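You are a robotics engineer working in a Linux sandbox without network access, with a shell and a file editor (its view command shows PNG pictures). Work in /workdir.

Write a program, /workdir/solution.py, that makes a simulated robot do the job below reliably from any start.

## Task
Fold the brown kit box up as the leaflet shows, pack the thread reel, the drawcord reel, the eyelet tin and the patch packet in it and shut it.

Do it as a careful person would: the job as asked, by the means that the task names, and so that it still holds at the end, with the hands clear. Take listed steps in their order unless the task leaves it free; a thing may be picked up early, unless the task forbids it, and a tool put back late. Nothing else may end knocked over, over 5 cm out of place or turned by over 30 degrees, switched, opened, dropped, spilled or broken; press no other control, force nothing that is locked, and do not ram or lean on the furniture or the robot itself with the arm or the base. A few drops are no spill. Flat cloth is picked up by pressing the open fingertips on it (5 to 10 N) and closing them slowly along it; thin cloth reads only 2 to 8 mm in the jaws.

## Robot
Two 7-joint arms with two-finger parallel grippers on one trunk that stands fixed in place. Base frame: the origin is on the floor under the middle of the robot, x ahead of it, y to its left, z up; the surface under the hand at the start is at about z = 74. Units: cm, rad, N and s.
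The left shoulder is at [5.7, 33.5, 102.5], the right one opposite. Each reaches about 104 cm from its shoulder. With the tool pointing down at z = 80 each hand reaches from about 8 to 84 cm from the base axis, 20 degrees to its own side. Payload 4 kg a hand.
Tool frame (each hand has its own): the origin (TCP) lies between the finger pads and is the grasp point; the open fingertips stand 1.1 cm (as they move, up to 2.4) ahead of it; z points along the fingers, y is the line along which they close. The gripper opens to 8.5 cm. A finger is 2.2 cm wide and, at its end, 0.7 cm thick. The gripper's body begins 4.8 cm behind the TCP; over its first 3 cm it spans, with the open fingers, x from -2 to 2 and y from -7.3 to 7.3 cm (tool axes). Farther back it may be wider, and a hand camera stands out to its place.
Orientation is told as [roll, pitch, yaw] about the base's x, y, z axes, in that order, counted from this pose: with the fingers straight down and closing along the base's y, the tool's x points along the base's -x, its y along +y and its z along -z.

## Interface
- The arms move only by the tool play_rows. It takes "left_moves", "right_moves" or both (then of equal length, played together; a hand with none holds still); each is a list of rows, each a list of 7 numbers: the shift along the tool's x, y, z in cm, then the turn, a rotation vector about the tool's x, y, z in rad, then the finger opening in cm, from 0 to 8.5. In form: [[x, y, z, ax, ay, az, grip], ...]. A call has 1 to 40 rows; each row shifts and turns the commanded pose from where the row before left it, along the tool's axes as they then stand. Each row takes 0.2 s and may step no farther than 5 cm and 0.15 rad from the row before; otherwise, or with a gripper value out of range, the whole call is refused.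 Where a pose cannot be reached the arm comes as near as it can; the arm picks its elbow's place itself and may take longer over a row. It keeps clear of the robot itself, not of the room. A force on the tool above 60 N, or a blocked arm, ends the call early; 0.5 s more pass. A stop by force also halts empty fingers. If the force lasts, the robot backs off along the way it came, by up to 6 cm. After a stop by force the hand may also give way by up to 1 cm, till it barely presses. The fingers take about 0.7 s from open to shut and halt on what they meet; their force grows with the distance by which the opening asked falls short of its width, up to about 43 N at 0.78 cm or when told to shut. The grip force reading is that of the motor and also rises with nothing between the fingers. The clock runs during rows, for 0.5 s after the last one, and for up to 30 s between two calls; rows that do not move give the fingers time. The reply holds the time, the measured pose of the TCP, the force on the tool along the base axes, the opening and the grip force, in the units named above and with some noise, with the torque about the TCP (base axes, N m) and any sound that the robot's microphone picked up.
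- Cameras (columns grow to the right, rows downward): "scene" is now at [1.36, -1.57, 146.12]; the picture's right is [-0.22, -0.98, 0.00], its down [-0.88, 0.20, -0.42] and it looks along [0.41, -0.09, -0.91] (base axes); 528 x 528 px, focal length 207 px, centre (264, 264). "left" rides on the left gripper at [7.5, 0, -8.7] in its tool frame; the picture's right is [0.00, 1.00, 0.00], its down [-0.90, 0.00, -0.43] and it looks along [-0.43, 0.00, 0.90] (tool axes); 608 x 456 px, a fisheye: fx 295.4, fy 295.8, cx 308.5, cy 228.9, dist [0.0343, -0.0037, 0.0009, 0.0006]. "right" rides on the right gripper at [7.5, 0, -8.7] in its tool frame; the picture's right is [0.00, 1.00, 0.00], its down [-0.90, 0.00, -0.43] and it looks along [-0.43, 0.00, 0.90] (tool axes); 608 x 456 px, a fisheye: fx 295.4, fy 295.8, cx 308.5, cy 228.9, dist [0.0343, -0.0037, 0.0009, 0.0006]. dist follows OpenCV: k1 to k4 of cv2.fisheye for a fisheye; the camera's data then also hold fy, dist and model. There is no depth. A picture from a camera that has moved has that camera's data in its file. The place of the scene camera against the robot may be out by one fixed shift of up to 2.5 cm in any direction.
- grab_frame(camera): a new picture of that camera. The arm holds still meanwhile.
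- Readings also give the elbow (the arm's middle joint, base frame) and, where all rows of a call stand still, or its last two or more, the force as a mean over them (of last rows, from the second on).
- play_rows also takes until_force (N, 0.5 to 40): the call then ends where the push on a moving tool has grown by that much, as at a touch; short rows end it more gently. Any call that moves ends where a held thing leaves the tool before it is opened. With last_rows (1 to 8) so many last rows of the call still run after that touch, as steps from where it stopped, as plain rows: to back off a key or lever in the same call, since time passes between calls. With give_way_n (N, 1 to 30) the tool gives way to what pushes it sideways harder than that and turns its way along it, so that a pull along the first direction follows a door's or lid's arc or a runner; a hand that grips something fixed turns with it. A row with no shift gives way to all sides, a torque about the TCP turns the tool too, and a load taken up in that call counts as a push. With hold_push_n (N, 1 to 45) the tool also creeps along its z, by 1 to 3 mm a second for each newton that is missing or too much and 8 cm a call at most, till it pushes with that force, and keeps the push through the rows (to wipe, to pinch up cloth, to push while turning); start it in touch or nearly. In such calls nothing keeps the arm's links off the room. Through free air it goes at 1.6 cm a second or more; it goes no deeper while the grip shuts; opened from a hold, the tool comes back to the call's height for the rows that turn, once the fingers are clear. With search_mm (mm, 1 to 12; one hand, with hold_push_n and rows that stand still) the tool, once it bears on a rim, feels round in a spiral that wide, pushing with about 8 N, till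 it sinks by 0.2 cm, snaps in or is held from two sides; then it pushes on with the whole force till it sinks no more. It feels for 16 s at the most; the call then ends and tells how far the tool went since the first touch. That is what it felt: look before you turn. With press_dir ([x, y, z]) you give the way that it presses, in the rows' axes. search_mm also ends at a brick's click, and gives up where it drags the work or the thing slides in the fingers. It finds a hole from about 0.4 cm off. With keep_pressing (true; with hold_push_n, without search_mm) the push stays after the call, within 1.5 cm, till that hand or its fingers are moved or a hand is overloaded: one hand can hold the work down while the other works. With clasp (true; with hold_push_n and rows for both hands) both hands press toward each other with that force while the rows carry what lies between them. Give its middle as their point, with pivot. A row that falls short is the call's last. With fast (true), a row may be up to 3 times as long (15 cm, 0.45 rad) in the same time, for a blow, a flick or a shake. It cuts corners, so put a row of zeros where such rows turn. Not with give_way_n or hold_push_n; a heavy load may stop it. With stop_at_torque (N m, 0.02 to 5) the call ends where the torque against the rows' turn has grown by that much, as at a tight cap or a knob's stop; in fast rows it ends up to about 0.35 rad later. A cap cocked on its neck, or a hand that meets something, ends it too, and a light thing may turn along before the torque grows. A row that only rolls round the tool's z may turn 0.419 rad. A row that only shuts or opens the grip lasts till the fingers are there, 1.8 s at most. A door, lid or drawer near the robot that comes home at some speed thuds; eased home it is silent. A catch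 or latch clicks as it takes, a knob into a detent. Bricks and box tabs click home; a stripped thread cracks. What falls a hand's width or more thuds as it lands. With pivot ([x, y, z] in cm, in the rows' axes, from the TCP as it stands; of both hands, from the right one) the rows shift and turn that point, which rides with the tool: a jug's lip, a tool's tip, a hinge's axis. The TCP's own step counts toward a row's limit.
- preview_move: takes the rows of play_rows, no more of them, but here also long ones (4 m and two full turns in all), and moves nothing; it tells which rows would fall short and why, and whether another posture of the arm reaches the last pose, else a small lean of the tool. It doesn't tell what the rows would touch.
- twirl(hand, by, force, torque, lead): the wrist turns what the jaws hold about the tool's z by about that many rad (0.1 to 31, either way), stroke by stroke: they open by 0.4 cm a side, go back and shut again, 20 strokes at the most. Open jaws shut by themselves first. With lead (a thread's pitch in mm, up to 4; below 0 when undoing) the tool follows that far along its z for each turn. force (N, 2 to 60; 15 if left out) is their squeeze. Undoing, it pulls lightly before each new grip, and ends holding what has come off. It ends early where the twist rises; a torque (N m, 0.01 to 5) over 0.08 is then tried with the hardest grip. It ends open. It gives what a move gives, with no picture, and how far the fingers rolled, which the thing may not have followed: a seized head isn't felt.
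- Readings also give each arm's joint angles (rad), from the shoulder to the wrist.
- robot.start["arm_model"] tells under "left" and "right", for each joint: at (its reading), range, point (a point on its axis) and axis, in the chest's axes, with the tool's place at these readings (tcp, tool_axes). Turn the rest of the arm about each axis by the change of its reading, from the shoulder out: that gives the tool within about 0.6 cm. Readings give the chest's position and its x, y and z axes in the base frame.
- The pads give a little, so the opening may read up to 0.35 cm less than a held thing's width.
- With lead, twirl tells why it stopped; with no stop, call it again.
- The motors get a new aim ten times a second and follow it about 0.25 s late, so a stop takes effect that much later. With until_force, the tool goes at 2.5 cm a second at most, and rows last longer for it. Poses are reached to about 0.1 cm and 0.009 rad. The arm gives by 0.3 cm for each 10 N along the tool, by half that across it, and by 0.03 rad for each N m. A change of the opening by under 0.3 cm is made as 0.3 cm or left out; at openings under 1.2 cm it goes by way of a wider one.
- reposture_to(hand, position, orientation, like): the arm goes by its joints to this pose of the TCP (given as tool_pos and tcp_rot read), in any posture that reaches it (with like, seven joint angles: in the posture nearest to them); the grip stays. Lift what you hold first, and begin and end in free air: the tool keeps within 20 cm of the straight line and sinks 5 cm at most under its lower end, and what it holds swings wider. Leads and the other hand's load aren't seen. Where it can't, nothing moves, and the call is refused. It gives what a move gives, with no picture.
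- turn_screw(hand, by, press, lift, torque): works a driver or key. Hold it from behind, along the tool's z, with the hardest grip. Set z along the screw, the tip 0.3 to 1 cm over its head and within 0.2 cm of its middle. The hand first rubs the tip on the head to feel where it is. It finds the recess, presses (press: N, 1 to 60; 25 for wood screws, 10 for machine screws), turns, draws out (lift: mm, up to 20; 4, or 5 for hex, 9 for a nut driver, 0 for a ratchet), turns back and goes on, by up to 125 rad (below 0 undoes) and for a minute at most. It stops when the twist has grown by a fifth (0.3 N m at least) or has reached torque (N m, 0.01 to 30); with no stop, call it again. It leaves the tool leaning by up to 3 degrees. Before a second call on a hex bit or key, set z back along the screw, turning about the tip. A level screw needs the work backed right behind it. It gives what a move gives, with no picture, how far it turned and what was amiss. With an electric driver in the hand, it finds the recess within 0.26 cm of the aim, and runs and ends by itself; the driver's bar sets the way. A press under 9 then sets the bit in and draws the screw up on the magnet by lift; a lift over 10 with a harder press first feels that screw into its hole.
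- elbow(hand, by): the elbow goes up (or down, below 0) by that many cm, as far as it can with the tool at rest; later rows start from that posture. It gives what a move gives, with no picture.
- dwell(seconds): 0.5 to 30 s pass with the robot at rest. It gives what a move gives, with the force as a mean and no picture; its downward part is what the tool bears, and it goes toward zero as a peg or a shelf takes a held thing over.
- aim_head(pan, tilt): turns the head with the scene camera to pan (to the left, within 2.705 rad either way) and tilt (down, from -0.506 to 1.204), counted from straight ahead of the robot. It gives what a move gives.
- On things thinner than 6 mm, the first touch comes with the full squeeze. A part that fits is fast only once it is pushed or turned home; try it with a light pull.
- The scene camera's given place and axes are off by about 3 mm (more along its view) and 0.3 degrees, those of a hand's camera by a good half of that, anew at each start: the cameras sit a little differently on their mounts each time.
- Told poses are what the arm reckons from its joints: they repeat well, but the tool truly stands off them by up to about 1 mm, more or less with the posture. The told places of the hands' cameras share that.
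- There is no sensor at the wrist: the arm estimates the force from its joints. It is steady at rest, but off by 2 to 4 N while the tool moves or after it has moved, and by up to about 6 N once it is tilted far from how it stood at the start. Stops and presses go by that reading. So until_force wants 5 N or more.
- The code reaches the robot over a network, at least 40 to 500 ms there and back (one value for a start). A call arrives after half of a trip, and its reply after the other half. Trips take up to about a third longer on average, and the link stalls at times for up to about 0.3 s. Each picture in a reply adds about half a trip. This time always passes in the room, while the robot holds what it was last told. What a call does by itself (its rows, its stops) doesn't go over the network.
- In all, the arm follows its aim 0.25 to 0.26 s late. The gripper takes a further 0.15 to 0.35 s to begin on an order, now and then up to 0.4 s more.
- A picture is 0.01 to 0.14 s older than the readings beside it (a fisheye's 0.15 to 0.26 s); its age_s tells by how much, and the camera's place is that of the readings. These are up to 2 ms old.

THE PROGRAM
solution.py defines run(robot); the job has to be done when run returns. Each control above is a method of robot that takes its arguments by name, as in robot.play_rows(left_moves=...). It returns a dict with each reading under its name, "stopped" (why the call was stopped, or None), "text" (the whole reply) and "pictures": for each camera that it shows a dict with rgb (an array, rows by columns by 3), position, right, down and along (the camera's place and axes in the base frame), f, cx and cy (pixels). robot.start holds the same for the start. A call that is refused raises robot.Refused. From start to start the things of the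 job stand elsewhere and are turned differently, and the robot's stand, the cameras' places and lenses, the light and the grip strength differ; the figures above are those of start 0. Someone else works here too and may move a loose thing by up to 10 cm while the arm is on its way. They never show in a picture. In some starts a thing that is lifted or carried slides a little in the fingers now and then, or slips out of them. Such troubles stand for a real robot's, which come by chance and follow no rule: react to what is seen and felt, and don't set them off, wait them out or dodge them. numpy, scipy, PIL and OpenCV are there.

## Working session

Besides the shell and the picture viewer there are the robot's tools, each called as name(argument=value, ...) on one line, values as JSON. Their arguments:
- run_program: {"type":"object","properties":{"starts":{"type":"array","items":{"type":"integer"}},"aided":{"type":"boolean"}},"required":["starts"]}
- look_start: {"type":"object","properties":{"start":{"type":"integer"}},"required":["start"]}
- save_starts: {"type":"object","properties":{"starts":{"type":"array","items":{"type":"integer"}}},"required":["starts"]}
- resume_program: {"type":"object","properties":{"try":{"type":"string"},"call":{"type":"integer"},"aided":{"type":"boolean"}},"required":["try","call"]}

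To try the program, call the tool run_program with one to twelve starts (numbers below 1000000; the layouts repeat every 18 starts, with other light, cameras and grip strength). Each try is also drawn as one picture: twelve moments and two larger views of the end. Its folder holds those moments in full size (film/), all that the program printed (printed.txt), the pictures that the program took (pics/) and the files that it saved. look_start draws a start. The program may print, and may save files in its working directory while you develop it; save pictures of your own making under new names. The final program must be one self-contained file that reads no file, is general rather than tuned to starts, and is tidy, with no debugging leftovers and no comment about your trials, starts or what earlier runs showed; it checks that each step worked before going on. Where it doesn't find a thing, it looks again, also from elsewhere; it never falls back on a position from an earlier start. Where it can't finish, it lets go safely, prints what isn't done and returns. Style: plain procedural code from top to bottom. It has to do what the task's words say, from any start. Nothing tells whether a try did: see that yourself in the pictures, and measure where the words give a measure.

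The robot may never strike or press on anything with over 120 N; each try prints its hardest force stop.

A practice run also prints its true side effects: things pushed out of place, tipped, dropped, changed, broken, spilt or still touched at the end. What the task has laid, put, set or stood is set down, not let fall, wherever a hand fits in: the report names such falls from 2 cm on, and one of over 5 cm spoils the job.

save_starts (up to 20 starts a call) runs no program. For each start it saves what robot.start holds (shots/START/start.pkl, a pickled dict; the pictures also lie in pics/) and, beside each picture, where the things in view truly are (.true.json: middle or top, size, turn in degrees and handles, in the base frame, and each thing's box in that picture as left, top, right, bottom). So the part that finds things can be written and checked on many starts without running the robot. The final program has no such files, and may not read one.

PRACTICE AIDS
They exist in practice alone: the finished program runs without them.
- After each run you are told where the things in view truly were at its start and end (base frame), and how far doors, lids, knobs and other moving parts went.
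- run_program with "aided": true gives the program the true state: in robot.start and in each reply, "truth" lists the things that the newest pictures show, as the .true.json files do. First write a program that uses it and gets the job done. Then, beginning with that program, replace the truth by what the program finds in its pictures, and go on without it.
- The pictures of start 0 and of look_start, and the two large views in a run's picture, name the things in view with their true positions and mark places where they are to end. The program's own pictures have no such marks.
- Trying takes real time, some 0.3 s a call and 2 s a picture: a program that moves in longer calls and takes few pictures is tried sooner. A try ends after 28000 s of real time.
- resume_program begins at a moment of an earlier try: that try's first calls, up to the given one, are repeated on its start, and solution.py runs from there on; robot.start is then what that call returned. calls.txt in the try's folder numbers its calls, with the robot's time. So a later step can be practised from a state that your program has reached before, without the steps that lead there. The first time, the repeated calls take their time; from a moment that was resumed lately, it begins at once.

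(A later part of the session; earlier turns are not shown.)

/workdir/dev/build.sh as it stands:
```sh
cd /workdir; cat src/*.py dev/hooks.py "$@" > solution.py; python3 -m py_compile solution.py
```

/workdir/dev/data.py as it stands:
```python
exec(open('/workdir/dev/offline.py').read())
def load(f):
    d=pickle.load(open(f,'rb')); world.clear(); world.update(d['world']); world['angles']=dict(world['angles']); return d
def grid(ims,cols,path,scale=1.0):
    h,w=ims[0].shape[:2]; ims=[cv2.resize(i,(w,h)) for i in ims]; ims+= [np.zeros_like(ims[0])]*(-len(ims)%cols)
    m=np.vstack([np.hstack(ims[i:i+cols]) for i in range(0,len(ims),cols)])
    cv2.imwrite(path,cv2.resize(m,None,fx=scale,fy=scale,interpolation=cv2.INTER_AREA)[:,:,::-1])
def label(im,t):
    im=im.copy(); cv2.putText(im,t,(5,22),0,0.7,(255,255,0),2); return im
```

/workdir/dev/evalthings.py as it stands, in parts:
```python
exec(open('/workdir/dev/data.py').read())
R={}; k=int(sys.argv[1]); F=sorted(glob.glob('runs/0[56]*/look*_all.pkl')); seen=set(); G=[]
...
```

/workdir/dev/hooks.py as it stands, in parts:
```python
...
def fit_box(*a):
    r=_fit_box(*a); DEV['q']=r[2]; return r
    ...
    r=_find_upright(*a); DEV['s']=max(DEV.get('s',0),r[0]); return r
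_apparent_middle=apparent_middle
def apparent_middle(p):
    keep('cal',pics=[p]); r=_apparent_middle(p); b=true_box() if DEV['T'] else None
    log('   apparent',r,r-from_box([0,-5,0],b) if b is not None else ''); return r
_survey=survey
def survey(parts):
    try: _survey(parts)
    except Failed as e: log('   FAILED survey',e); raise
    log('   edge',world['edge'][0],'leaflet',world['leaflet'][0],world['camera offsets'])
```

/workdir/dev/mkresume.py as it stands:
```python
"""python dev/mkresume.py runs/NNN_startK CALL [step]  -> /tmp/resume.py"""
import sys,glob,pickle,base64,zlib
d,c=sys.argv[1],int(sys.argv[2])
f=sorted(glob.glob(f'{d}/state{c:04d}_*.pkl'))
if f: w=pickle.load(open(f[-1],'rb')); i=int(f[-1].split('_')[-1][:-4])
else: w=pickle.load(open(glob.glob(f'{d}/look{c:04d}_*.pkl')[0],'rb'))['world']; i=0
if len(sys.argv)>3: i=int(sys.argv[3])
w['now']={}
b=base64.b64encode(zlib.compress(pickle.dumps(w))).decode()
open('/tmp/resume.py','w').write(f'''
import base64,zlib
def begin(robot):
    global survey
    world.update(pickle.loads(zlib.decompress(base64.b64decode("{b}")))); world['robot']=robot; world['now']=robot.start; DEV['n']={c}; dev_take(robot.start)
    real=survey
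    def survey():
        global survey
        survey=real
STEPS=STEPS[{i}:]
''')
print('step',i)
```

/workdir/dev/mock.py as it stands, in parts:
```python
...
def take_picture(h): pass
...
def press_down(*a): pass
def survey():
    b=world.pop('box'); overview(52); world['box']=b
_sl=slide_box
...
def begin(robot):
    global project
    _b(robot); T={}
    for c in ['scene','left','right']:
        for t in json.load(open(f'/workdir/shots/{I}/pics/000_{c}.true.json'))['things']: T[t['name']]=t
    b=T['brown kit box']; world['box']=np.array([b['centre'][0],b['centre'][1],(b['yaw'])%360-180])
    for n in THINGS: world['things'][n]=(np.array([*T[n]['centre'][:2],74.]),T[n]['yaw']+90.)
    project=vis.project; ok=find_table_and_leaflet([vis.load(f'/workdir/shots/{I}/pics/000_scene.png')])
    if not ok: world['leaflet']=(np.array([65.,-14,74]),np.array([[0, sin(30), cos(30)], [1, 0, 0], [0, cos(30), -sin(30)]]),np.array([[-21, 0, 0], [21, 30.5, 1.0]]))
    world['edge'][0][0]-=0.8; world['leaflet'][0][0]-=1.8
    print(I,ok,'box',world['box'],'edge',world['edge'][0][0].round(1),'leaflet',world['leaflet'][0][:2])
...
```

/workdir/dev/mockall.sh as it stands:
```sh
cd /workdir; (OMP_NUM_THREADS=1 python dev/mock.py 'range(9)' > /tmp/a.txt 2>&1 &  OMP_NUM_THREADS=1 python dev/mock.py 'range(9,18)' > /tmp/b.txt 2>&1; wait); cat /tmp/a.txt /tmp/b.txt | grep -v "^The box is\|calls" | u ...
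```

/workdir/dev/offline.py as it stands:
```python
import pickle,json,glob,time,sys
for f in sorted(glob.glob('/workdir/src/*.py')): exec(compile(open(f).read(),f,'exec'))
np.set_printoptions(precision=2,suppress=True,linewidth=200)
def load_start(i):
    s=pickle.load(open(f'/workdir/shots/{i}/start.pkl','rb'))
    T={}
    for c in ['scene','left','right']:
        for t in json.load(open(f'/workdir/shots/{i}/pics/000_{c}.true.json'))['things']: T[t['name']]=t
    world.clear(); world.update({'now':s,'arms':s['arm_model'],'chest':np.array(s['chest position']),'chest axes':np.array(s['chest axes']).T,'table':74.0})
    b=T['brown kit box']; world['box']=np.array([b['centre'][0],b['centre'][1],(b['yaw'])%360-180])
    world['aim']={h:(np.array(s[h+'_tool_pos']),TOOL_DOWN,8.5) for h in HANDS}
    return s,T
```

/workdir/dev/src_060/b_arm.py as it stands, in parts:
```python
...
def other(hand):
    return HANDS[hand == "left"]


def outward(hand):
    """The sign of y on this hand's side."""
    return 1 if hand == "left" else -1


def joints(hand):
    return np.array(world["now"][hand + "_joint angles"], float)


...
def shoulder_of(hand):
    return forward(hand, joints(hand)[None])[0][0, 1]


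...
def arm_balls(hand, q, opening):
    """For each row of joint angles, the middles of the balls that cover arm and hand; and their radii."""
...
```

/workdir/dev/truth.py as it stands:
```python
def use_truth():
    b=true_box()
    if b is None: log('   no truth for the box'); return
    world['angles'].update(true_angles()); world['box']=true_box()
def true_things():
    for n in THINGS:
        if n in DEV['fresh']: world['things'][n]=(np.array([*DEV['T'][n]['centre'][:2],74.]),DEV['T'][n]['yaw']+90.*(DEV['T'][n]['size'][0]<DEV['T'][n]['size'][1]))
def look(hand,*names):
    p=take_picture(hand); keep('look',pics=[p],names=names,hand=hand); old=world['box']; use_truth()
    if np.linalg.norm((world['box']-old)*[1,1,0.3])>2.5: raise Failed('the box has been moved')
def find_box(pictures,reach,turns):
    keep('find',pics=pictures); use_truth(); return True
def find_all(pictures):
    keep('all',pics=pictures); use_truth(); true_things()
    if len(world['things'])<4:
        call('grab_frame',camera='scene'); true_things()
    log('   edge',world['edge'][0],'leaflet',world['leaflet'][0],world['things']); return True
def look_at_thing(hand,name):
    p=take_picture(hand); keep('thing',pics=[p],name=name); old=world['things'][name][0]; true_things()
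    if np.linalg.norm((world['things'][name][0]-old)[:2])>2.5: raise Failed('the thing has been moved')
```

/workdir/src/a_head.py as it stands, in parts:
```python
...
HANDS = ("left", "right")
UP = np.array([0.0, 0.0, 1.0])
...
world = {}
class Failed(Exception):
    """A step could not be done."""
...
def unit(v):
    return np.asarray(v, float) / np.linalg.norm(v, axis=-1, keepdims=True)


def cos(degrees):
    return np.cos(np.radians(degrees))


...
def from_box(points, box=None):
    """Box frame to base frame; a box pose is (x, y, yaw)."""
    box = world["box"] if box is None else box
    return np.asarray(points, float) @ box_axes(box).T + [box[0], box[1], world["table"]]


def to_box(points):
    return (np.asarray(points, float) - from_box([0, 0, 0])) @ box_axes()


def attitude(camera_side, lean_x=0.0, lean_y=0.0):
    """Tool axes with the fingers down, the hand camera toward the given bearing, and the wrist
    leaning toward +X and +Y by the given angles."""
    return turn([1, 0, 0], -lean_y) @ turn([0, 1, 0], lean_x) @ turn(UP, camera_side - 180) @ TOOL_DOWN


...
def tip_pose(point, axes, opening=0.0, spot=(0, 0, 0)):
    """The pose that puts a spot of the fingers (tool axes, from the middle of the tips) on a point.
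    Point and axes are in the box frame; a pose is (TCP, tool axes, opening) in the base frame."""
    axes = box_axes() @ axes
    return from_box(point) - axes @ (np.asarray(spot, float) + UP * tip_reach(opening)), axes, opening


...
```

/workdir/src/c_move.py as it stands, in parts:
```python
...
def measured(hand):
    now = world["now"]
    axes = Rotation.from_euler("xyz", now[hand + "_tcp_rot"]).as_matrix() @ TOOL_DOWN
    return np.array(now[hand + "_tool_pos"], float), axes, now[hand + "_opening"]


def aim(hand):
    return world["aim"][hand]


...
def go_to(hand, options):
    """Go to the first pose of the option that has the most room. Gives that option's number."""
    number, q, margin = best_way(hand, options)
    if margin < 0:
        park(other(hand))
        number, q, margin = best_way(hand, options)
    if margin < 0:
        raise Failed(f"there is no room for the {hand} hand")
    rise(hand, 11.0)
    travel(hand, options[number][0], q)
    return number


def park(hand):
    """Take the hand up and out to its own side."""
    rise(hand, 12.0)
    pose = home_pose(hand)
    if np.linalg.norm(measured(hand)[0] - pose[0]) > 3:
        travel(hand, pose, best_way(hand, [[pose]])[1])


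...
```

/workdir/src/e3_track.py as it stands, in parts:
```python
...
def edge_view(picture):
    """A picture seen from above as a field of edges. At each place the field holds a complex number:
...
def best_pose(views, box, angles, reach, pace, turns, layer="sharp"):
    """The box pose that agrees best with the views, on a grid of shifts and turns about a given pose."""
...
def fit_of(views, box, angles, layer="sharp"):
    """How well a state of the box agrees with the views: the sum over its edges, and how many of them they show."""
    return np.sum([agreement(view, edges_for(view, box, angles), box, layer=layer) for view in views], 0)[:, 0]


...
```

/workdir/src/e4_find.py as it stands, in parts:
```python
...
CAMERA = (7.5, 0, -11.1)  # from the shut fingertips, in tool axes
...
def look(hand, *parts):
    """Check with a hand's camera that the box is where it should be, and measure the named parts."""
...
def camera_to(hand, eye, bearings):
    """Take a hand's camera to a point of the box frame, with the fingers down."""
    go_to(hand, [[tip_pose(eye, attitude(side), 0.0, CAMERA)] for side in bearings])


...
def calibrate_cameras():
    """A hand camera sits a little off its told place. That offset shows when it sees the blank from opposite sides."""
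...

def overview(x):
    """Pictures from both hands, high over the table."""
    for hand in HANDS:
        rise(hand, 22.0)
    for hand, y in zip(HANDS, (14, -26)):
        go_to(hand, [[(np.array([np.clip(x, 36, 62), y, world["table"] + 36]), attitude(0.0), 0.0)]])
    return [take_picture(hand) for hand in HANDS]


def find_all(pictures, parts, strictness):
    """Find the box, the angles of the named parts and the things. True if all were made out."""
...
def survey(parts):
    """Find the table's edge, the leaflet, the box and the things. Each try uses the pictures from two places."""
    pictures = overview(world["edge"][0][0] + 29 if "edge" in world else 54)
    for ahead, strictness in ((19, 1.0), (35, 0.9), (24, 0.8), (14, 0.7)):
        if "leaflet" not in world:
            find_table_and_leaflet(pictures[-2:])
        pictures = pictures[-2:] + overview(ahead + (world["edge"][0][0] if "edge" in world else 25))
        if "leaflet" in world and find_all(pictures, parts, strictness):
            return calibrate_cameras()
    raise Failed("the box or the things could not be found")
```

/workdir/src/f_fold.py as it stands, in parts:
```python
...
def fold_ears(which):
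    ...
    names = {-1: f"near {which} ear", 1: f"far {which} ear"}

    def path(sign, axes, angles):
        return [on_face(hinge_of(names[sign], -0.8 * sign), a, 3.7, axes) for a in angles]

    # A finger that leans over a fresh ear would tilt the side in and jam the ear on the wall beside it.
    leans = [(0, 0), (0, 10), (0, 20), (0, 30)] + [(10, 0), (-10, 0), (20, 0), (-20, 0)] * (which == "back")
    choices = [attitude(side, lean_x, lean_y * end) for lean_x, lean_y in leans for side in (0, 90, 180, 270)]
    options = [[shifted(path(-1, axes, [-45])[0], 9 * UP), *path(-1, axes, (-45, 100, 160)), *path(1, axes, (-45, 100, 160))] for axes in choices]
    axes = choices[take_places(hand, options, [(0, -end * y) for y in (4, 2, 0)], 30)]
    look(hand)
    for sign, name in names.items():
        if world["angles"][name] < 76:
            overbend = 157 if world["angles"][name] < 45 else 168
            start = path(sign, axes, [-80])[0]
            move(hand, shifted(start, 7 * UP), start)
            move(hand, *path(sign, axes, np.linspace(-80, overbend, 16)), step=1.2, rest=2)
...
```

```bash
cd /workdir && python - <<'E'
s=open('dev/mock.py').read()
s=s.replace('''def survey():
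    b=world.pop('box'); overview(52); world['box']=b''','''def survey(parts):
    b=world.pop('box'); overview(54); overview(world['edge'][0][0]+19); world['box']=b
    for hand in HANDS:
        for side in (0,180): camera_to(hand, [4.5 * cos(side), -5, 27], [side + by for by in (0, 20, -20, 40, -40, 60, -60)])
def is_holding(h): return aim(h)[2]>1 and world.get('fetching')
def find_thing(*a): return True''')
s=s.replace("project=vis.project;","project=vis.project;")
open('dev/mock.py','w').write(s)
s=open('dev/mkresume.py').read()
s=s.replace("def survey():","def survey(parts):").replace("w['now']={}","w['now']={}; w.setdefault('camera offsets',{h:[0.,0,0] for h in ('left','right')}); w.setdefault('packed',set())")
open('dev/mkresume.py','w').write(s)
s=open('dev/data.py').read()
s=s.replace("world['angles']=dict(world['angles']); return d","""world['angles']=dict(world['angles']); world.setdefault('packed',set())
    for p in d['pics']:
        if 'axes' not in p: p['axes']=np.array([p['right'],p['down'],p['along']]); p['arms']=[arm_balls(h,joints(h)[None],measured(h)[2]) for h in HANDS]
    return d""")
open('dev/data.py','w').write(s)
E
cat > /tmp/t.py <<'E'
exec(open('/workdir/dev/data.py').read())
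seen=set()
for f in sorted(glob.glob('runs/0[56]*/look*_all.pkl')):
    d=load(f); k=f.split('/')[1].split('_')[1]
    if k in seen or 'box' in world: continue
    seen.add(k); t=time.time(); ok=find_all(d['pics'],[],1.0)
    print(f[5:-4],ok,world.get('box',0)-d['true box'],[round(float(np.linalg.norm((p-d['truth'][n]['centre'])[:2])),1) for n,(p,_) in world['things'].items() if n in d['truth']],round(time.time()-t))
E
python /tmp/t.py; sh dev/mockall.sh
```

```text
053_start2/look0006_all True [-0.14  0.25 -0.1 ] [0.0, 0.1, 0.3, 0.1] 10
059_start1/look0006_all True [ 0.14  0.   -0.23] [0.3, 0.2, 0.3, 0.4] 10
059_start4/look0010_all True [ 0.11  0.15 -0.  ] [0.2, 0.1, 0.2, 0.1] 10
059_start6/look0006_all True [ 0.11  0.21 -0.02] [0.3, 0.2, 0.2, 0.5] 10
060_start13/look0006_all True [0.31 0.35 0.2 ] [0.3, 0.3, 0.1, 0.9] 10
060_start5/look0006_all True [-0.09  0.07 -0.19] [0.7, 0.5, 0.1, 0.4] 10
060_start8/look0006_all True [ 0.03  0.33 -0.21] [0.4, 0.3, 0.3, 0.1] 10
0 True box [ 46.1 -20.8  13. ] edge 25.6 leaflet [ 63.7 -21.6]
     ! margin left -4.7 6 go_to<camera_to<survey
     ! margin right -2.7 5 go_to<camera_to<survey
     slide [ 46.1 -20.8  13. ] -> [ 45.4 -17.8   0. ] [4.8, 1.6, 1.5, 2.8, 5.0, 2.8, 1.6]
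1 True box [ 39.9 -17.3 -32. ] edge 25.0 leaflet [61.5 -9. ]
     ! margin left -0.9 2 go_to<camera_to<survey
     ! margin right -8.1 5 go_to<camera_to<survey
     slide [ 39.9 -17.3 -32. ] -> [ 45.9 -17.3   0. ] [5.9, 1.9, -0.8, 1.5, 2.1, 3.0, 1.6]
     ! sweep -0.0 travel<park<make_way
2 True box [ 44.1 -22.2  -2. ] edge 29.2 leaflet [ 68.4 -27.8]
     ! margin left -4.4 1 go_to<camera_to<survey
     ! margin right -2.7 5 go_to<camera_to<survey
     slide [ 44.1 -22.2  -2. ] -> [ 38.9 -22.2   9. ] [1.6, -3.7, 1.6, 8.7, 2.3, 1.7, 0.1]
     slide [ 38.9 -22.2   9. ] -> [ 41.9 -19.2   6. ] [-1.4, -2.0, 4.7, 6.5, 4.0, -0.0, 1.6]
3 True box [ 37.9 -28.4  -9. ] edge 23.5 leaflet [ 61.8 -17.2]
     ! margin left -2.1 0 go_to<camera_to<survey
     ! margin left 0.3 6 go_to<camera_to<survey
     ! margin right -2.7 5 go_to<camera_to<survey
     slide [ 37.9 -28.4  -9. ] -> [ 40.9 -22.4   0. ] [2.4, -2.3, 5.6, 5.8, 2.5, 2.0, 0.2]
     slide [ 40.9 -22.4   0. ] -> [ 45.4 -17.9   0. ] [6.9, 1.6, 0.4, 0.6, 4.4, 1.6, 1.7]
4 True box [ 63.2 -22.8  11. ] edge 49.6 leaflet [ 88.2 -27.7]
     ! margin left -5.7 6 go_to<camera_to<survey
Trying to fold the near side up: there is no room for the left hand
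     ! margin left -5.7 6 go_to<camera_to<survey
Trying to fold the near side up: there is no room for the left hand
     ! margin left -5.7 6 go_to<camera_to<survey
Trying to fold the near side up: there is no room for the left hand
     ! margin left -5.7 6 go_to<camera_to<survey
Trying to fold the near side up: there is no room for the left hand
Not done: fold the near side up; fold the far side up; fold the front ears in; fold the back ears in; fold and lock the front wall; raise the back wal
5 True box [ 41.9 -15.2  -7. ] edge 20.5 leaflet [ 57.9 -10.2]
     ! margin left -0.0 6 go_to<camera_to<survey
     ! margin right -8.1 5 go_to<camera_to<survey
     slide [ 41.9 -15.2  -7. ] -> [ 38.1 -21.2   9. ] [2.4, -4.0, 1.8, 7.6, 1.7, 4.4, 1.1]
6 True box [ 39.3 -22.1   0. ] edge 20.5 leaflet [ 55.6 -10.4]
     ! margin left -6.4 6 go_to<camera_to<survey
     ! margin right -3.6 5 go_to<camera_to<survey
     slide [ 39.3 -22.1   0. ] -> [ 45.3 -17.6   0. ] [7.2, 1.6, -2.5, -2.5, -1.9, 3.0, 1.5]
7 True box [ 40.2 -17.4   8. ] edge 24.1 leaflet [ 63.5 -15. ]
     ! margin left -2.0 6 go_to<camera_to<survey
     ! margin right -5.7 5 go_to<camera_to<survey
8 True box [ 51.9 -11.1 -33. ] edge 29.8 leaflet [ 68.5 -10.4]
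     ! margin right -2.7 5 go_to<camera_to<survey
     slide [ 51.9 -11.1 -33. ] -> [ 51.9 -11.1  -9. ] [7.6, 6.8, -0.1, 1.9, 3.0, 2.1, 2.1]
9 True box [ 50.9 -29.4  15. ] edge 28.6 leaflet [ 67.5 -35.1]
     ! margin left -8.0 2 go_to<camera_to<survey
     ! margin left -3.8 6 go_to<camera_to<survey
Trying to fold the near side up: there is no room for the left hand
     ! margin left -8.0 2 go_to<camera_to<survey
     ! margin left -3.8 6 go_to<camera_to<survey
Trying to fold the near side up: there is no room for the left hand
     ! margin left -8.0 2 go_to<camera_to<survey
     ! margin left -3.8 6 go_to<camera_to<survey
Trying to fold the near side up: there is no room for the left hand
     ! margin left -8.0 2 go_to<camera_to<survey
     ! margin left -3.8 6 go_to<camera_to<survey
Trying to fold the near side up: there is no room for the left hand
Not done: fold the near side up; fold the far side up; fold the front ears in; fold the back ears in; fold and lock the front wall; raise the back wal
10 True box [ 45.2 -14.3  -5. ] edge 29.2 leaflet [ 69. -22.]
     ! margin right -2.7 5 go_to<camera_to<survey
     slide [ 45.2 -14.3  -5. ] -> [ 46.  -17.3   0. ] [1.8, 1.8, 6.3, 5.9, 5.9, 1.9, 1.6]
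11 True box [ 39.6 -17.3  18. ] edge 24.1 leaflet [ 59.1 -13. ]
     ! margin left -1.4 6 go_to<camera_to<survey
     ! margin right -8.1 5 go_to<camera_to<survey
     slide [ 39.6 -17.3  18. ] -> [ 41.1 -18.8   9. ] [1.7, -2.0, 1.0, 5.8, 2.5, 4.2, 1.5]
12 False box [ 47.6 -18.8 -14. ] edge 28.3 leaflet [ 63.2 -14. ]
     ! margin left -3.7 6 go_to<camera_to<survey
     ! margin right -2.7 5 go_to<camera_to<survey
     slide [ 47.6 -18.8 -14. ] -> [ 44.6 -18.8   0. ] [1.3, 0.8, 1.9, 4.6, 4.6, 2.8, 1.3]
13 True box [ 42.  -17.5  18. ] edge 28.6 leaflet [ 65.6 -13.5]
     ! margin left -0.4 6 go_to<camera_to<survey
     ! margin right -5.7 5 go_to<camera_to<survey
     slide [ 42.  -17.5  18. ] -> [ 45.8 -16.    3. ] [2.0, 1.8, 2.9, 6.7, 5.0, 3.5, 2.0]
14 True box [ 43.  -19.4 -27. ] edge 23.5 leaflet [ 61.8 -10.3]
     ! margin left -4.3 6 go_to<camera_to<survey
     ! margin right -3.6 5 go_to<camera_to<survey
     slide [ 43.  -19.4 -27. ] -> [ 46.  -16.4   0. ] [7.5, 2.3, -1.8, 2.3, 0.1, 3.2, 1.5]
15 True box [ 45.3 -21.2  13. ] edge 28.0 leaflet [ 67.4 -19. ]
     ! margin left -5.3 6 go_to<camera_to<survey
     ! margin right -2.7 5 go_to<camera_to<survey
     slide [ 45.3 -21.2  13. ] -> [ 45.3 -18.2   0. ] [2.3, 1.4, 4.7, 6.0, 5.6, 2.8, 1.6]
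16 True box [ 41.4 -27.1 -12. ] edge 23.8 leaflet [ 62.5 -28.1]
     ! margin left -3.7 1 go_to<camera_to<survey
     ! margin left -0.8 4 go_to<camera_to<survey
Trying to fold the near side up: there is no room for the left hand
     ! margin left -3.7 1 go_to<camera_to<survey
     ! margin left -0.8 4 go_to<camera_to<survey
Trying to fold the near side up: there is no room for the left hand
     ! margin left -3.7 1 go_to<camera_to<survey
     ! margin left -0.8 4 go_to<camera_to<survey
Trying to fold the near side up: there is no room for the left hand
     ! margin left -3.7 1 go_to<camera_to<survey
     ! margin left -0.8 4 go_to<camera_to<survey
Trying to fold the near side up: there is no room for the left hand
Not done: fold the near side up; fold the far side up; fold the front ears in; fold the back ears in; fold and lock the front wall; raise the back wal
17 True box [ 46.8 -24.8 -21. ] edge 34.9 leaflet [ 71.5 -15.5]
     ! margin left -1.7 0 go_to<camera_to<survey
     ! margin left -1.1 4 go_to<camera_to<survey
Trying to fold the near side up: there is no room for the left hand
     ! margin left -1.7 0 go_to<camera_to<survey
     ! margin left -1.1 4 go_to<camera_to<survey
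Trying to fold the near side up: there is no room for the left hand
     ! margin left -1.7 0 go_to<camera_to<survey
     ! margin left -1.1 4 go_to<camera_to<survey
Trying to fold the near side up: there is no room for the left hand
     ! margin left -1.7 0 go_to<camera_to<survey
     ! margin left -1.1 4 go_to<camera_to<survey
Trying to fold the near side up: there is no room for the left hand
Not done: fold the near side up; fold the far side up; fold the front ears in; fold the back ears in; fold and lock the front wall; raise the back wal
```

```bash
cd /workdir && cat > dev/ed.py <<'E'
def sub(f,*pairs):
    s=open(f).read()
    for a,b in pairs:
        assert s.count(a)==1,(f,a,s.count(a))
        s=s.replace(a,b)
    open(f,'w').write(s)
def between(f,a,b,new):
    s=open(f).read(); i=s.index(a); j=s.index(b,i); open(f,'w').write(s[:i]+new+s[j:])
E
python - <<'E'
exec(open('dev/ed.py').read())
between('src/e4_find.py','def apparent_middle','def overview','''def apparent_place(picture, y):
    """Where a point on the flat blank's middle line seems to lie in a picture; its height follows from the blank's size."""
    view, angles, found = edge_view(picture), world["angles"], []
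    box = fit_box([view], world["box"], (), 11.0, 20.0)[0]
    for lift in np.arange(-1.0, 1.01, 0.1):
        scale = 1 - lift / view["eye"][2]
        lifted = dict(view, eye=view["eye"] - lift * UP, step=view["step"] * scale, corner=view["corner"] * scale + view["eye"][:2] * (1 - scale))
        pose = best_pose([lifted], box, angles, 0.48, 0.04, [0.0])
        found.append((fit_of([lifted], pose, angles)[0], *from_box([0, y, lift], pose)))
    return np.array(max(found)[1:])


def calibrate(hand):
    """A hand camera sits a little off its told place. That offset shows when it sees the blank from opposite sides."""
    y, slopes, seen = 8.0 * outward(hand), [], []
    park(other(hand))
    for side in (0, 180):
        camera_to(hand, [4.5 * cos(side), y, 26], [side + by for by in (0, 20, -20, 40, -40, 60, -60)])
        picture = take_picture(hand)
        slopes.append(np.column_stack([picture["axes"].T, X, Y]))
        seen.append(apparent_place(picture, y) - UP * world["table"])
    offset = np.linalg.lstsq(np.vstack(slopes), np.concatenate(seen), rcond=None)[0][:3]
    if np.linalg.norm(offset) > 1.1:
        raise Failed("the box has moved")
    world["camera offsets"][hand] = offset
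    look(hand)


''')
sub('src/e4_find.py',('''            return calibrate_cameras()
    raise Failed("the box or the things could not be found")
''','''            break
    else:
        raise Failed("the box or the things could not be found")
    for hand in HANDS:
        if hand not in world["camera offsets"]:
            calibrate(hand)
'''))
sub('dev/hooks.py',('_apparent_middle=apparent_middle\ndef apparent_middle(p):','_apparent_place=apparent_place\ndef apparent_place(p,y):'),('r=_apparent_middle(p)','r=_apparent_place(p,y)'),('from_box([0,-5,0],b)','from_box([0,y,0],b)'))
sub('dev/mock.py',("        for side in (0,180): camera_to(hand, [4.5 * cos(side), -5, 27], [side + by for by in (0, 20, -20, 40, -40, 60, -60)])","        park(other(hand))\n        for side in (0,180): camera_to(hand, [4.5 * cos(side), 8*outward(hand), 26], [side + by for by in (0, 20, -20, 40, -40, 60, -60)])"))
E
sed -i 's/grep -v "^The box is\\|calls"/grep -v "^The box is\\|calls\\|^     slide"/; s/cut -c1-150/cut -c1-100 | awk "\/^[0-9]\/{h=\\$1; next} {print h, \\$0}"/' dev/mockall.sh; sh dev/mockall.sh
```

```text
1      ! sweep -0.0 travel<park<make_way
4      ! margin left -0.0 4 go_to<camera_to<survey
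4 Trying to fold the near side up: there is no room for the left hand
4      ! margin left -0.0 4 go_to<camera_to<survey
4 Trying to fold the near side up: there is no room for the left hand
4      ! margin left -0.0 4 go_to<camera_to<survey
4 Trying to fold the near side up: there is no room for the left hand
4      ! margin left -0.0 4 go_to<camera_to<survey
4 Trying to fold the near side up: there is no room for the left hand
4 Not done: fold the near side up; fold the far side up; fold the front ears in; fold the back ears in
```

```bash
cd /workdir && python - <<'E'
exec(open('dev/ed.py').read())
sub('src/e4_find.py',('''    """Take a hand's camera to a point of the box frame, with the fingers down."""
    go_to(hand, [[tip_pose(eye, attitude(side), 0.0, CAMERA)] for side in bearings])''','''    """Take a hand's camera to a point of the box frame, with the fingers down; if need be, nearer to its own shoulder."""
    inward = unit((to_box(shoulder_of(hand)) - eye) * [1, 1, 0])
    go_to(hand, [[tip_pose(eye + by * inward, attitude(side), 0.0, CAMERA)] for by in (0, 4, 8) for side in bearings])'''))
E
sh dev/mockall.sh; sh dev/build.sh
```

```text
1      ! sweep -0.0 travel<park<make_way
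4      ! IK ('left', np.float64(0.8), array([ 0.7,  1.4,  1.6,  0.5, -1.7,  1.7, -0.3])) fold_ears
```

```bash
cd /workdir && sed -i 's/options = \[\[shifted(path(-1, axes, \[-45\])\[0\], 9 \* UP), \*path(-1, axes, (-45, 100, 160)), \*path(1, axes, (-45, 100, 160))\]/options = [[shifted(path(-1, axes, [-80])[0], 9 * UP), *path(-1, axes, (-80, 0, 100, 160)), *path(1, axes, (160, 0, -80))]/' src/f_fold.py && grep -n "options = \[\[shifted(path" src/f_fold.py && sh dev/mockall.sh; grep -h -o "[NF][fb]e=-[0-9]*" runs/06*/log.txt | cut -d= -f2 | sort -n | uniq -c | awk '{printf "%s:%s ",$2,$1}'; sh dev/build.sh
```

```text
280:    options = [[shifted(path(-1, axes, [-80])[0], 9 * UP), *path(-1, axes, (-80, 0, 100, 160)), *path(1, axes, (160, 0, -80))] for axes in choices]
1      ! sweep -0.0 travel<park<make_way
-72:2 -71:2 -70:2 -69:6 -68:4 -67:2 -66:4 -64:2 -60:2 -58:2 -57:2 -53:2 -40:1 -39:5 -38:4 -37:4 -36:2 -35:4 -34:4 -33:6 -32:6 -31:2 -29:2 -28:14 -26:4 -25:3 -24:5 -22:1 -21:2 -20:1 -14:2 
```

```bash
cd /workdir && sh dev/build.sh && grep -c "use_truth" solution.py; wc -l solution.py
```

```text
0
1606 solution.py
```

run_program(starts=[4,8,3,11], aided=true)

```text
start 4: the program ran to its end; ended at 1292 s after 392 calls; force stops 0; side effects: none; picture: runs/062_start4/film.png
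truly, at the start (base frame, cm): brown kit box middle [63.2, -22.8, 74.1], turned -169.0 degrees; thread reel middle [58.0, 12.5, 75.6], turned 111.0 degrees; brown kit box inside top [63.3, -23.0, 74.3], turned -169.0 degrees; drawcord reel middle [71.0, 18.9, 75.2], turned 61.0 degrees; eyelet tin middle [59.1, 19.1, 75.0], turned -121.0 degrees; patch packet middle [71.6, 5.5, 75.1], turned -118.0 degrees; brown kit box right front ear middle [51.2, -14.1, 74.1], turned to -0.0 degrees (shut 90.0, open 0.0); brown kit box right side middle [53.2, -24.7, 74.1], turned to -0.0 degrees (shut 90.0, open 0.0); brown kit box front wall middle [61.2, -12.3, 74.1], turned to -0.0 degrees (shut 90.0, open 0.0); brown kit box wall top middle [60.7, -9.4, 74.1], turned to -0.0 degrees (shut 90.0, open 0.0); brown kit box inner wall middle [60.2, -6.6, 74.1], turned to 0.0 degrees (shut 90.0, open 0.0); brown kit box right back ear middle [55.2, -35.2, 74.1], turned to 0.0 degrees (shut 90.0, open 0.0); brown kit box back wall middle [65.2, -33.4, 74.1], turned to -0.0 degrees (shut 90.0, open 0.0); brown kit box left front ear middle [71.3, -10.4, 74.1], turned to -0.0 degrees (shut 90.0, open 0.0); brown kit box left side middle [73.3, -20.9, 74.1], turned to -0.0 degrees (shut 90.0, open 0.0)
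truly, at the end (base frame, cm): brown kit box middle [59.6, -6.2, 79.4], turned 178.0 degrees; thread reel middle [55.4, 22.6, 75.6], turned 139.0 degrees; brown kit box inside top [59.6, -6.4, 79.4], turned 178.0 degrees; drawcord reel middle [72.5, 19.9, 75.2], turned 53.0 degrees; eyelet tin middle [56.0, 36.9, 76.0], turned -72.0 degrees; patch packet middle [75.6, 8.4, 75.1], turned -164.0 degrees; brown kit box wall top middle [59.7, -3.5, 88.4], turned to 91.1 degrees (shut 90.0, open 0.0); brown kit box front wall middle [59.8, -1.6, 86.7], turned to 89.5 degrees (shut 90.0, open 0.0); brown kit box left side middle [67.2, -8.1, 81.4], turned to 89.3 degrees (shut 90.0, open 0.0); brown kit box right side middle [52.0, -7.5, 81.4], turned to 91.2 degrees (shut 90.0, open 0.0); brown kit box left back ear middle [64.1, -14.1, 76.3], turned to 87.6 degrees (shut 90.0, open 0.0); brown kit box lid middle [58.8, -25.1, 74.1], turned to -0.0 degrees (shut 90.0, open 0.0); brown kit box left lid wing middle [68.0, -25.8, 74.2], turned to 0.1 degrees (shut 90.0, open 0.0); brown kit box right back ear middle [54.6, -13.6, 76.2], turned to 88.5 degrees (shut 90.0, open 0.0); brown kit box lid flap middle [58.4, -34.9, 74.2], turned to 0.1 degrees (shut 90.0, open 0.0); brown kit box back wall middle [59.3, -15.0, 74.1], turned to 40.3 degrees (shut 90.0, open 0.0)
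truly, parts that move: brown kit box right front ear turns from 90 (shut) to 0 (open) degrees: -0 at the start, -69.8 to 150 on the way, 89.6 at the end; brown kit box right side turns from 90 (shut) to 0 (open) degrees: -0 at the start, -0 to 158.2 on the way, 91.2 at the end; brown kit box front wall turns from 90 (shut) to 0 (open) degrees: -0 at the start, -0.1 to 90.6 on the way, 89.5 at the end; brown kit box wall top turns from 90 (shut) to 0 (open) degrees: -0 at the start, -0.1 to 91.6 on the way, 91.1 at the end; brown kit box inner wall turns from 90 (shut) to 0 (open) degrees: 0 at the start, 0 to 124.5 on the way, 88.1 at the end; brown kit box right back ear turns from 90 (shut) to 0 (open) degrees: 0 at the start, -69.8 to 153.3 on the way, 88.5 at the end; brown kit box back wall turns from 90 (shut) to 0 (open) degrees: -0 at the start, -0 to 91.2 on the way, 40.3 at the end; brown kit box left front ear turns from 90 (shut) to 0 (open) degrees: -0 at the start, -27.9 to 148.2 on the way, 89.6 at the end
Trying to fold the near side up: stopped in row 3 (right hand): the held thing left the tool; the commanded pose is now the measured one
Trying to fold the near wing: stopped in row 3 (right hand): the held thing left the tool; the commanded pose is now the measured one
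Trying to fold the near wing: the box or the things could not be found
Trying to fold the near wing: the box or the things could not be found
Trying to fold the near wing: the box or the things could not be found
Not done: fold the near wing; fold the far wing; fold the flap; set the tray on its floor; pack the patch packet; pack the thread reel; pack the drawcord reel; pack the eyelet tin; shut the lid

start 8: the program crashed; ended at 576 s after 210 calls; force stops 0; side effects: none; picture: runs/062_start8/film.png
truly, at the start (base frame, cm): brown kit box middle [51.9, -11.1, 74.1], turned 147.0 degrees; thread reel middle [37.0, 12.3, 75.6], turned 95.0 degrees; brown kit box inside top [51.8, -11.2, 74.3], turned 147.0 degrees; drawcord reel middle [51.2, 23.5, 75.2], turned 86.0 degrees; eyelet tin middle [37.1, 21.9, 75.0], turned -97.0 degrees; patch packet middle [50.2, 13.3, 75.1], turned -103.0 degrees; brown kit box right side middle [43.4, -5.5, 74.1], turned to -0.0 degrees (shut 90.0, open 0.0); brown kit box right back ear middle [37.5, -14.4, 74.1], turned to 0.0 degrees (shut 90.0, open 0.0); brown kit box back wall middle [46.0, -20.1, 74.1], turned to -0.0 degrees (shut 90.0, open 0.0); brown kit box right front ear middle [49.3, 3.5, 74.1], turned to -0.0 degrees (shut 90.0, open 0.0); brown kit box front wall middle [57.8, -2.1, 74.1], turned to -0.0 degrees (shut 90.0, open 0.0); brown kit box left side middle [60.4, -16.7, 74.1], turned to -0.0 degrees (shut 90.0, open 0.0); brown kit box wall top middle [59.4, 0.3, 74.1], turned to -0.0 degrees (shut 90.0, open 0.0); brown kit box left back ear middle [54.5, -25.6, 74.1], turned to 0.0 degrees (shut 90.0, open 0.0); brown kit box right lid wing middle [32.6, -23.8, 74.1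], turned to 0.0 degrees (shut 90.0, open 0.0); brown kit box lid middle [40.4, -28.6, 74.1], turned to 0.0 degrees (shut 90.0, open 0.0)
truly, at the end (base frame, cm): brown kit box middle [52.2, -13.5, 79.4], turned 167.0 degrees; thread reel middle [37.0, 12.3, 75.6], turned 95.0 degrees; brown kit box inside top [52.2, -13.7, 79.4], turned 167.0 degrees; drawcord reel middle [51.2, 23.5, 75.2], turned 86.0 degrees; eyelet tin middle [37.1, 21.9, 75.0], turned -97.0 degrees; patch packet middle [50.2, 13.3, 75.1], turned -103.0 degrees; brown kit box lid middle [48.1, -32.1, 74.1], turned to -0.0 degrees (shut 90.0, open 0.0); brown kit box left back ear middle [55.2, -22.1, 76.2], turned to 87.3 degrees (shut 90.0, open 0.0); brown kit box left lid wing middle [56.9, -34.4, 74.2], turned to 0.0 degrees (shut 90.0, open 0.0); brown kit box back wall middle [50.3, -22.1, 74.1], turned to 39.9 degrees (shut 90.0, open 0.0); brown kit box right back ear middle [45.9, -19.9, 76.2], turned to 88.6 degrees (shut 90.0, open 0.0); brown kit box left side middle [59.3, -16.8, 81.4], turned to 90.8 degrees (shut 90.0, open 0.0); brown kit box right lid wing middle [39.0, -30.4, 74.2], turned to 0.0 degrees (shut 90.0, open 0.0); brown kit box lid flap middle [45.9, -41.6, 74.2], turned to 0.0 degrees (shut 90.0, open 0.0); brown kit box right side middle [44.5, -13.4, 81.4], turned to 91.4 degrees (shut 90.0, open 0.0); brown kit box wall top middle [52.8, -10.8, 88.3], turned to 92.1 degrees (shut 90.0, open 0.0)
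truly, parts that move: brown kit box right side turns from 90 (shut) to 0 (open) degrees: -0 at the start, -0 to 157.7 on the way, 91.4 at the end; brown kit box right back ear turns from 90 (shut) to 0 (open) degrees: 0 at the start, -68.2 to 154.5 on the way, 88.6 at the end; brown kit box back wall turns from 90 (shut) to 0 (open) degrees: -0 at the start, -0 to 91 on the way, 39.9 at the end; brown kit box right front ear turns from 90 (shut) to 0 (open) degrees: -0 at the start, -68.3 to 155.5 on the way, 89.6 at the end; brown kit box front wall turns from 90 (shut) to 0 (open) degrees: -0 at the start, -0.1 to 90.7 on the way, 89.5 at the end; brown kit box left side turns from 90 (shut) to 0 (open) degrees: -0 at the start, -0 to 154.3 on the way, 90.8 at the end; brown kit box wall top turns from 90 (shut) to 0 (open) degrees: -0 at the start, -0 to 95.1 on the way, 92.1 at the end; brown kit box left back ear turns from 90 (shut) to 0 (open) degrees: 0 at the start, -56.2 to 151.1 on the way, 87.3 at the end
Traceback (most recent call last):
  File "solution.py", line 1475, in run
    step(*arguments)
    ~~~~^^^^^^^^^^^^
  File "solution.py", line 1568, in g
    try: return f(*a)
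                ~^^^^
  File "solution.py", line 1290, in fold_wing
    fold_up(which + " wing", "right", 4.1, (-2.2, -4.2), [(-sign * x, y) for y in (-20, -18, -22) for x in (0, 2, 4)], 162.0, (92, 101))
    ~~~~~~~^^^^^^^^^^^^^^^^^^^^^^^^^^^^^^^^^^^^^^^^^^^^^^^^^^^^^^^^^^^^^^^^^^^^^^^^^^^^^^^^^^^^^^^^^^^^^^^^^^^^^^^^^^^^^^^^^^^^^^^^^^^^^
  File "solution.py", line 1122, in fold_up
    along, axes = choices[take_places(hand, options, spots, 38 if "side" in name else 33, flat, raised_points(lying))]
                          ~~~~~~~~~~~^^^^^^^^^^^^^^^^^^^^^^^^^^^^^^^^^^^^^^^^^^^^^^^^^^^^^^^^^^^^^^^^^^^^^^^^^^^^^^^^
  File "solution.py", line 967, in take_places
    look(holder, *["floor"] * (world["angles"]["back wall"] > 20))
                  ~~~~~~~~~~^~~~~~~~~~~~~~~~~~~~~~~~~~~~~~~~~~~~~
TypeError: can't multiply sequence by non-int of type 'numpy.bool'

start 3: the program ran to its end; ended at 1063 s after 387 calls; force stops 1, the hardest at 60 N; side effects: none; picture: runs/062_start3/film.png
truly, at the start (base frame, cm): brown kit box middle [37.9, -28.4, 74.1], turned 171.0 degrees; thread reel middle [39.5, 9.8, 75.6], turned 71.0 degrees; brown kit box inside top [37.9, -28.5, 74.3], turned 171.0 degrees; drawcord reel middle [42.1, 17.0, 75.2], turned 73.0 degrees; eyelet tin middle [35.1, 16.5, 75.0], turned -100.0 degrees; patch packet middle [46.6, 8.4, 75.1], turned -51.0 degrees; red long-sleeved top middle [64.1, 34.3, 76.4], its own corners (two of the hem, then the upper outer ends) [[65.4, 43.9, 74.5], [72.9, 25.7, 74.3], [66.5, 30.0, 74.8], [58.6, 33.8, 74.3]], the middle of its top edge [70.7, 36.7, 74.1], 20% lying open; brown kit box left side middle [48.0, -29.9, 74.1], turned to -0.0 degrees (shut 90.0, open 0.0); brown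 kit box left front ear middle [49.6, -19.3, 74.1], turned to -0.0 degrees (shut 90.0, open 0.0); brown kit box front wall middle [39.5, -17.8, 74.1], turned to -0.0 degrees (shut 90.0, open 0.0); brown kit box left back ear middle [46.3, -40.5, 74.1], turned to 0.0 degrees (shut 90.0, open 0.0); brown kit box wall top middle [40.0, -14.9, 74.1], turned to -0.0 degrees (shut 90.0, open 0.0); brown kit box back wall middle [36.2, -39.0, 74.1], turned to -0.0 degrees (shut 90.0, open 0.0); brown kit box inner wall middle [40.4, -12.1, 74.1], turned to 0.0 degrees (shut 90.0, open 0.0); leaflet middle [72.0, -15.2, 87.3], turned -80.0 degrees; brown kit box right side middle [27.8, -26.8, 74.1], turned to -0.0 degrees (shut 90.0, open 0.0)
truly, at the end (base frame, cm): brown kit box middle [41.3, -22.7, 74.2], turned 180.0 degrees; thread reel middle [39.5, 9.8, 75.6], turned 71.0 degrees; brown kit box inside top [41.3, -22.9, 74.3], turned 180.0 degrees; drawcord reel middle [42.1, 17.0, 75.2], turned 73.0 degrees; eyelet tin middle [35.1, 16.5, 75.0], turned -100.0 degrees; patch packet middle [46.6, 8.4, 75.1], turned -51.0 degrees; brown kit box inner wall middle [41.4, -9.5, 78.7], turned to 74.6 degrees (shut 90.0, open 0.0); brown kit box right front ear middle [36.6, -14.6, 76.7], turned to 85.3 degrees (shut 90.0, open 0.0); brown kit box right back ear middle [36.4, -30.4, 76.7], turned to 91.4 degrees (shut 90.0, open 0.0); brown kit box left back ear middle [46.1, -30.7, 76.7], turned to 86.7 degrees (shut 90.0, open 0.0); brown kit box left front ear middle [46.1, -14.7, 76.7], turned to 85.9 degrees (shut 90.0, open 0.0); brown kit box right side middle [33.6, -22.7, 76.7], turned to 89.4 degrees (shut 90.0, open 0.0); brown kit box left side middle [49.0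, -22.8, 76.7], turned to 89.4 degrees (shut 90.0, open 0.0); brown kit box wall top middle [41.4, -9.4, 76.0], turned to 2.4 degrees (shut 90.0, open 0.0); brown kit box front wall middle [41.4, -12.2, 75.0], turned to 19.9 degrees (shut 90.0, open 0.0); brown kit box back wall middle [41.2, -33.5, 74.2], turned to 0.0 degrees (shut 90.0, open 0.0)
truly, parts that move: brown kit box left side turns from 90 (shut) to 0 (open) degrees: -0 at the start, -0 to 157.7 on the way, 89.4 at the end; brown kit box left front ear turns from 90 (shut) to 0 (open) degrees: -0 at the start, -68.1 to 148.6 on the way, 85.9 at the end; brown kit box front wall turns from 90 (shut) to 0 (open) degrees: -0 at the start, -0.1 to 88 on the way, 19.9 at the end; brown kit box left back ear turns from 90 (shut) to 0 (open) degrees: 0 at the start, -68 to 150.8 on the way, 86.7 at the end; brown kit box wall top turns from 90 (shut) to 0 (open) degrees: -0 at the start, -2.4 to 12.8 on the way, 2.4 at the end; brown kit box back wall turns from 90 (shut) to 0 (open) degrees: -0 at the start, -0 to -0 on the way, 0 at the end; brown kit box inner wall turns from 90 (shut) to 0 (open) degrees: 0 at the start, 0 to 131.3 on the way, 74.6 at the end; brown kit box right side turns from 90 (shut) to 0 (open) degrees: -0 at the start, -0 to 157.9 on the way, 89.4 at the end
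Trying to fold and lock the front wall: stopped in row 9 (right hand): the force on the tool passed its limit at 60 N (the readings are from after the stop); the commanded pose is now the measured one
Trying to fold and lock the front wall: the inner wall's tabs did not click in
Trying to fold and lock the front wall: the inner wall's tabs did not click in
Trying to fold and lock the front wall: the inner wall's tabs did not click in
Not done: fold and lock the front wall; raise the back wall; fold the near wing; fold the far wing; fold the flap; set the tray on its floor; pack the patch packet; pack the thread reel; pack the drawcord reel; pack the eyelet tin; shut the lid

start 11: the program crashed; ended at 572 s after 214 calls; force stops 0; side effects: none; picture: runs/062_start11/film.png
truly, at the start (base frame, cm): brown kit box middle [39.6, -17.3, 74.1], turned -162.0 degrees; thread reel middle [32.9, 11.1, 75.6], turned 99.0 degrees; brown kit box inside top [39.7, -17.5, 74.3], turned -162.0 degrees; drawcord reel middle [43.2, 22.0, 75.2], turned 96.0 degrees; eyelet tin middle [33.5, 21.0, 75.0], turned -67.0 degrees; patch packet middle [45.1, 12.3, 75.1], turned -73.0 degrees; leaflet middle [69.3, -12.0, 87.3], turned -89.0 degrees; brown kit box left side middle [49.3, -14.1, 74.1], turned to -0.0 degrees (shut 90.0, open 0.0); brown kit box left back ear middle [52.6, -24.3, 74.1], turned to 0.0 degrees (shut 90.0, open 0.0); brown kit box back wall middle [43.0, -27.5, 74.1], turned to -0.0 degrees (shut 90.0, open 0.0); brown kit box left front ear middle [45.9, -3.9, 74.1], turned to -0.0 degrees (shut 90.0, open 0.0); brown kit box left lid wing middle [55.0, -34.7, 74.1], turned to 0.0 degrees (shut 90.0, open 0.0); brown kit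 box front wall middle [36.3, -7.2, 74.1], turned to -0.0 degrees (shut 90.0, open 0.0); brown kit box lid middle [46.2, -37.2, 74.1], turned to 0.0 degrees (shut 90.0, open 0.0); brown kit box wall top middle [35.3, -4.4, 74.1], turned to -0.0 degrees (shut 90.0, open 0.0); brown kit box right side middle [29.9, -20.5, 74.1], turned to -0.0 degrees (shut 90.0, open 0.0)
truly, at the end (base frame, cm): brown kit box middle [42.0, -20.1, 79.4], turned -168.0 degrees; thread reel middle [32.9, 11.1, 75.6], turned 99.0 degrees; drawcord reel middle [43.2, 22.0, 75.2], turned 96.0 degrees; eyelet tin middle [33.5, 21.0, 75.0], turned -67.0 degrees; patch packet middle [45.1, 12.3, 75.1], turned -73.0 degrees; brown kit box right lid wing middle [39.0, -40.4, 76.1], turned to 91.0 degrees (shut 90.0, open 0.0); brown kit box right back ear middle [38.9, -28.5, 76.2], turned to 88.9 degrees (shut 90.0, open 0.0); brown kit box lid middle [45.9, -38.7, 74.1], turned to -0.0 degrees (shut 90.0, open 0.0); brown kit box back wall middle [43.8, -28.7, 74.1], turned to 40.2 degrees (shut 90.0, open 0.0); brown kit box left back ear middle [48.3, -26.6, 76.2], turned to 87.1 degrees (shut 90.0, open 0.0); brown kit box right side middle [34.9, -23.2, 81.4], turned to 90.9 degrees (shut 90.0, open 0.0); brown kit box left side middle [49.8, -20.1, 81.4], turned to 90.7 degrees (shut 90.0, open 0.0); brown kit box wall top middle [41.4, -17.4, 88.4], turned to 91.2 degrees (shut 90.0, open 0.0); brown kit box left lid wing middle [55.0, -37.1, 74.2], turned to 0.1 degrees (shut 90.0, open 0.0); brown kit box lid flap middle [47.9, -48.2, 74.2], turned to 0.0 degrees (shut 90.0, open 0.0); brown kit box front wall middle [41.1, -15.6, 86.7], turned to 89.5 degrees (shut 90.0, open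 0.0)
truly, parts that move: brown kit box left side turns from 90 (shut) to 0 (open) degrees: -0 at the start, -0 to 155.5 on the way, 90.7 at the end; brown kit box left back ear turns from 90 (shut) to 0 (open) degrees: 0 at the start, -60.5 to 150.1 on the way, 87.1 at the end; brown kit box back wall turns from 90 (shut) to 0 (open) degrees: -0 at the start, -0 to 91.2 on the way, 40.2 at the end; brown kit box left front ear turns from 90 (shut) to 0 (open) degrees: -0 at the start, -60.6 to 148 on the way, 89.6 at the end; brown kit box left lid wing turns from 90 (shut) to 0 (open) degrees: 0 at the start, 0 to 0.1 on the way, 0.1 at the end; brown kit box front wall turns from 90 (shut) to 0 (open) degrees: -0 at the start, -0 to 90.7 on the way, 89.5 at the end; brown kit box lid turns from 90 (shut) to 0 (open) degrees: 0 at the start, -0.1 to 3.9 on the way, -0 at the end; brown kit box wall top turns from 90 (shut) to 0 (open) degrees: -0 at the start, -0 to 95 on the way, 91.2 at the end
Traceback (most recent call last):
  File "solution.py", line 1475, in run
    step(*arguments)
    ~~~~^^^^^^^^^^^^
  File "solution.py", line 1568, in g
    try: return f(*a)
                ~^^^^
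  File "solution.py", line 1290, in fold_wing
    fold_up(which + " wing", "right", 4.1, (-2.2, -4.2), [(-sign * x, y) for y in (-20, -18, -22) for x in (0, 2, 4)], 162.0, (92, 101))
    ~~~~~~~^^^^^^^^^^^^^^^^^^^^^^^^^^^^^^^^^^^^^^^^^^^^^^^^^^^^^^^^^^^^^^^^^^^^^^^^^^^^^^^^^^^^^^^^^^^^^^^^^^^^^^^^^^^^^^^^^^^^^^^^^^^^^
  File "solution.py", line 1122, in fold_up
    along, axes = choices[take_places(hand, options, spots, 38 if "side" in name else 33, flat, raised_points(lying))]
                          ~~~~~~~~~~~^^^^^^^^^^^^^^^^^^^^^^^^^^^^^^^^^^^^^^^^^^^^^^^^^^^^^^^^^^^^^^^^^^^^^^^^^^^^^^^^
  File "solution.py", line 967, in take_places
    look(holder, *["floor"] * (world["angles"]["back wall"] > 20))
                  ~~~~~~~~~~^~~~~~~~~~~~~~~~~~~~~~~~~~~~~~~~~~~~~
TypeError: can't multiply sequence by non-int of type 'numpy.bool'
```

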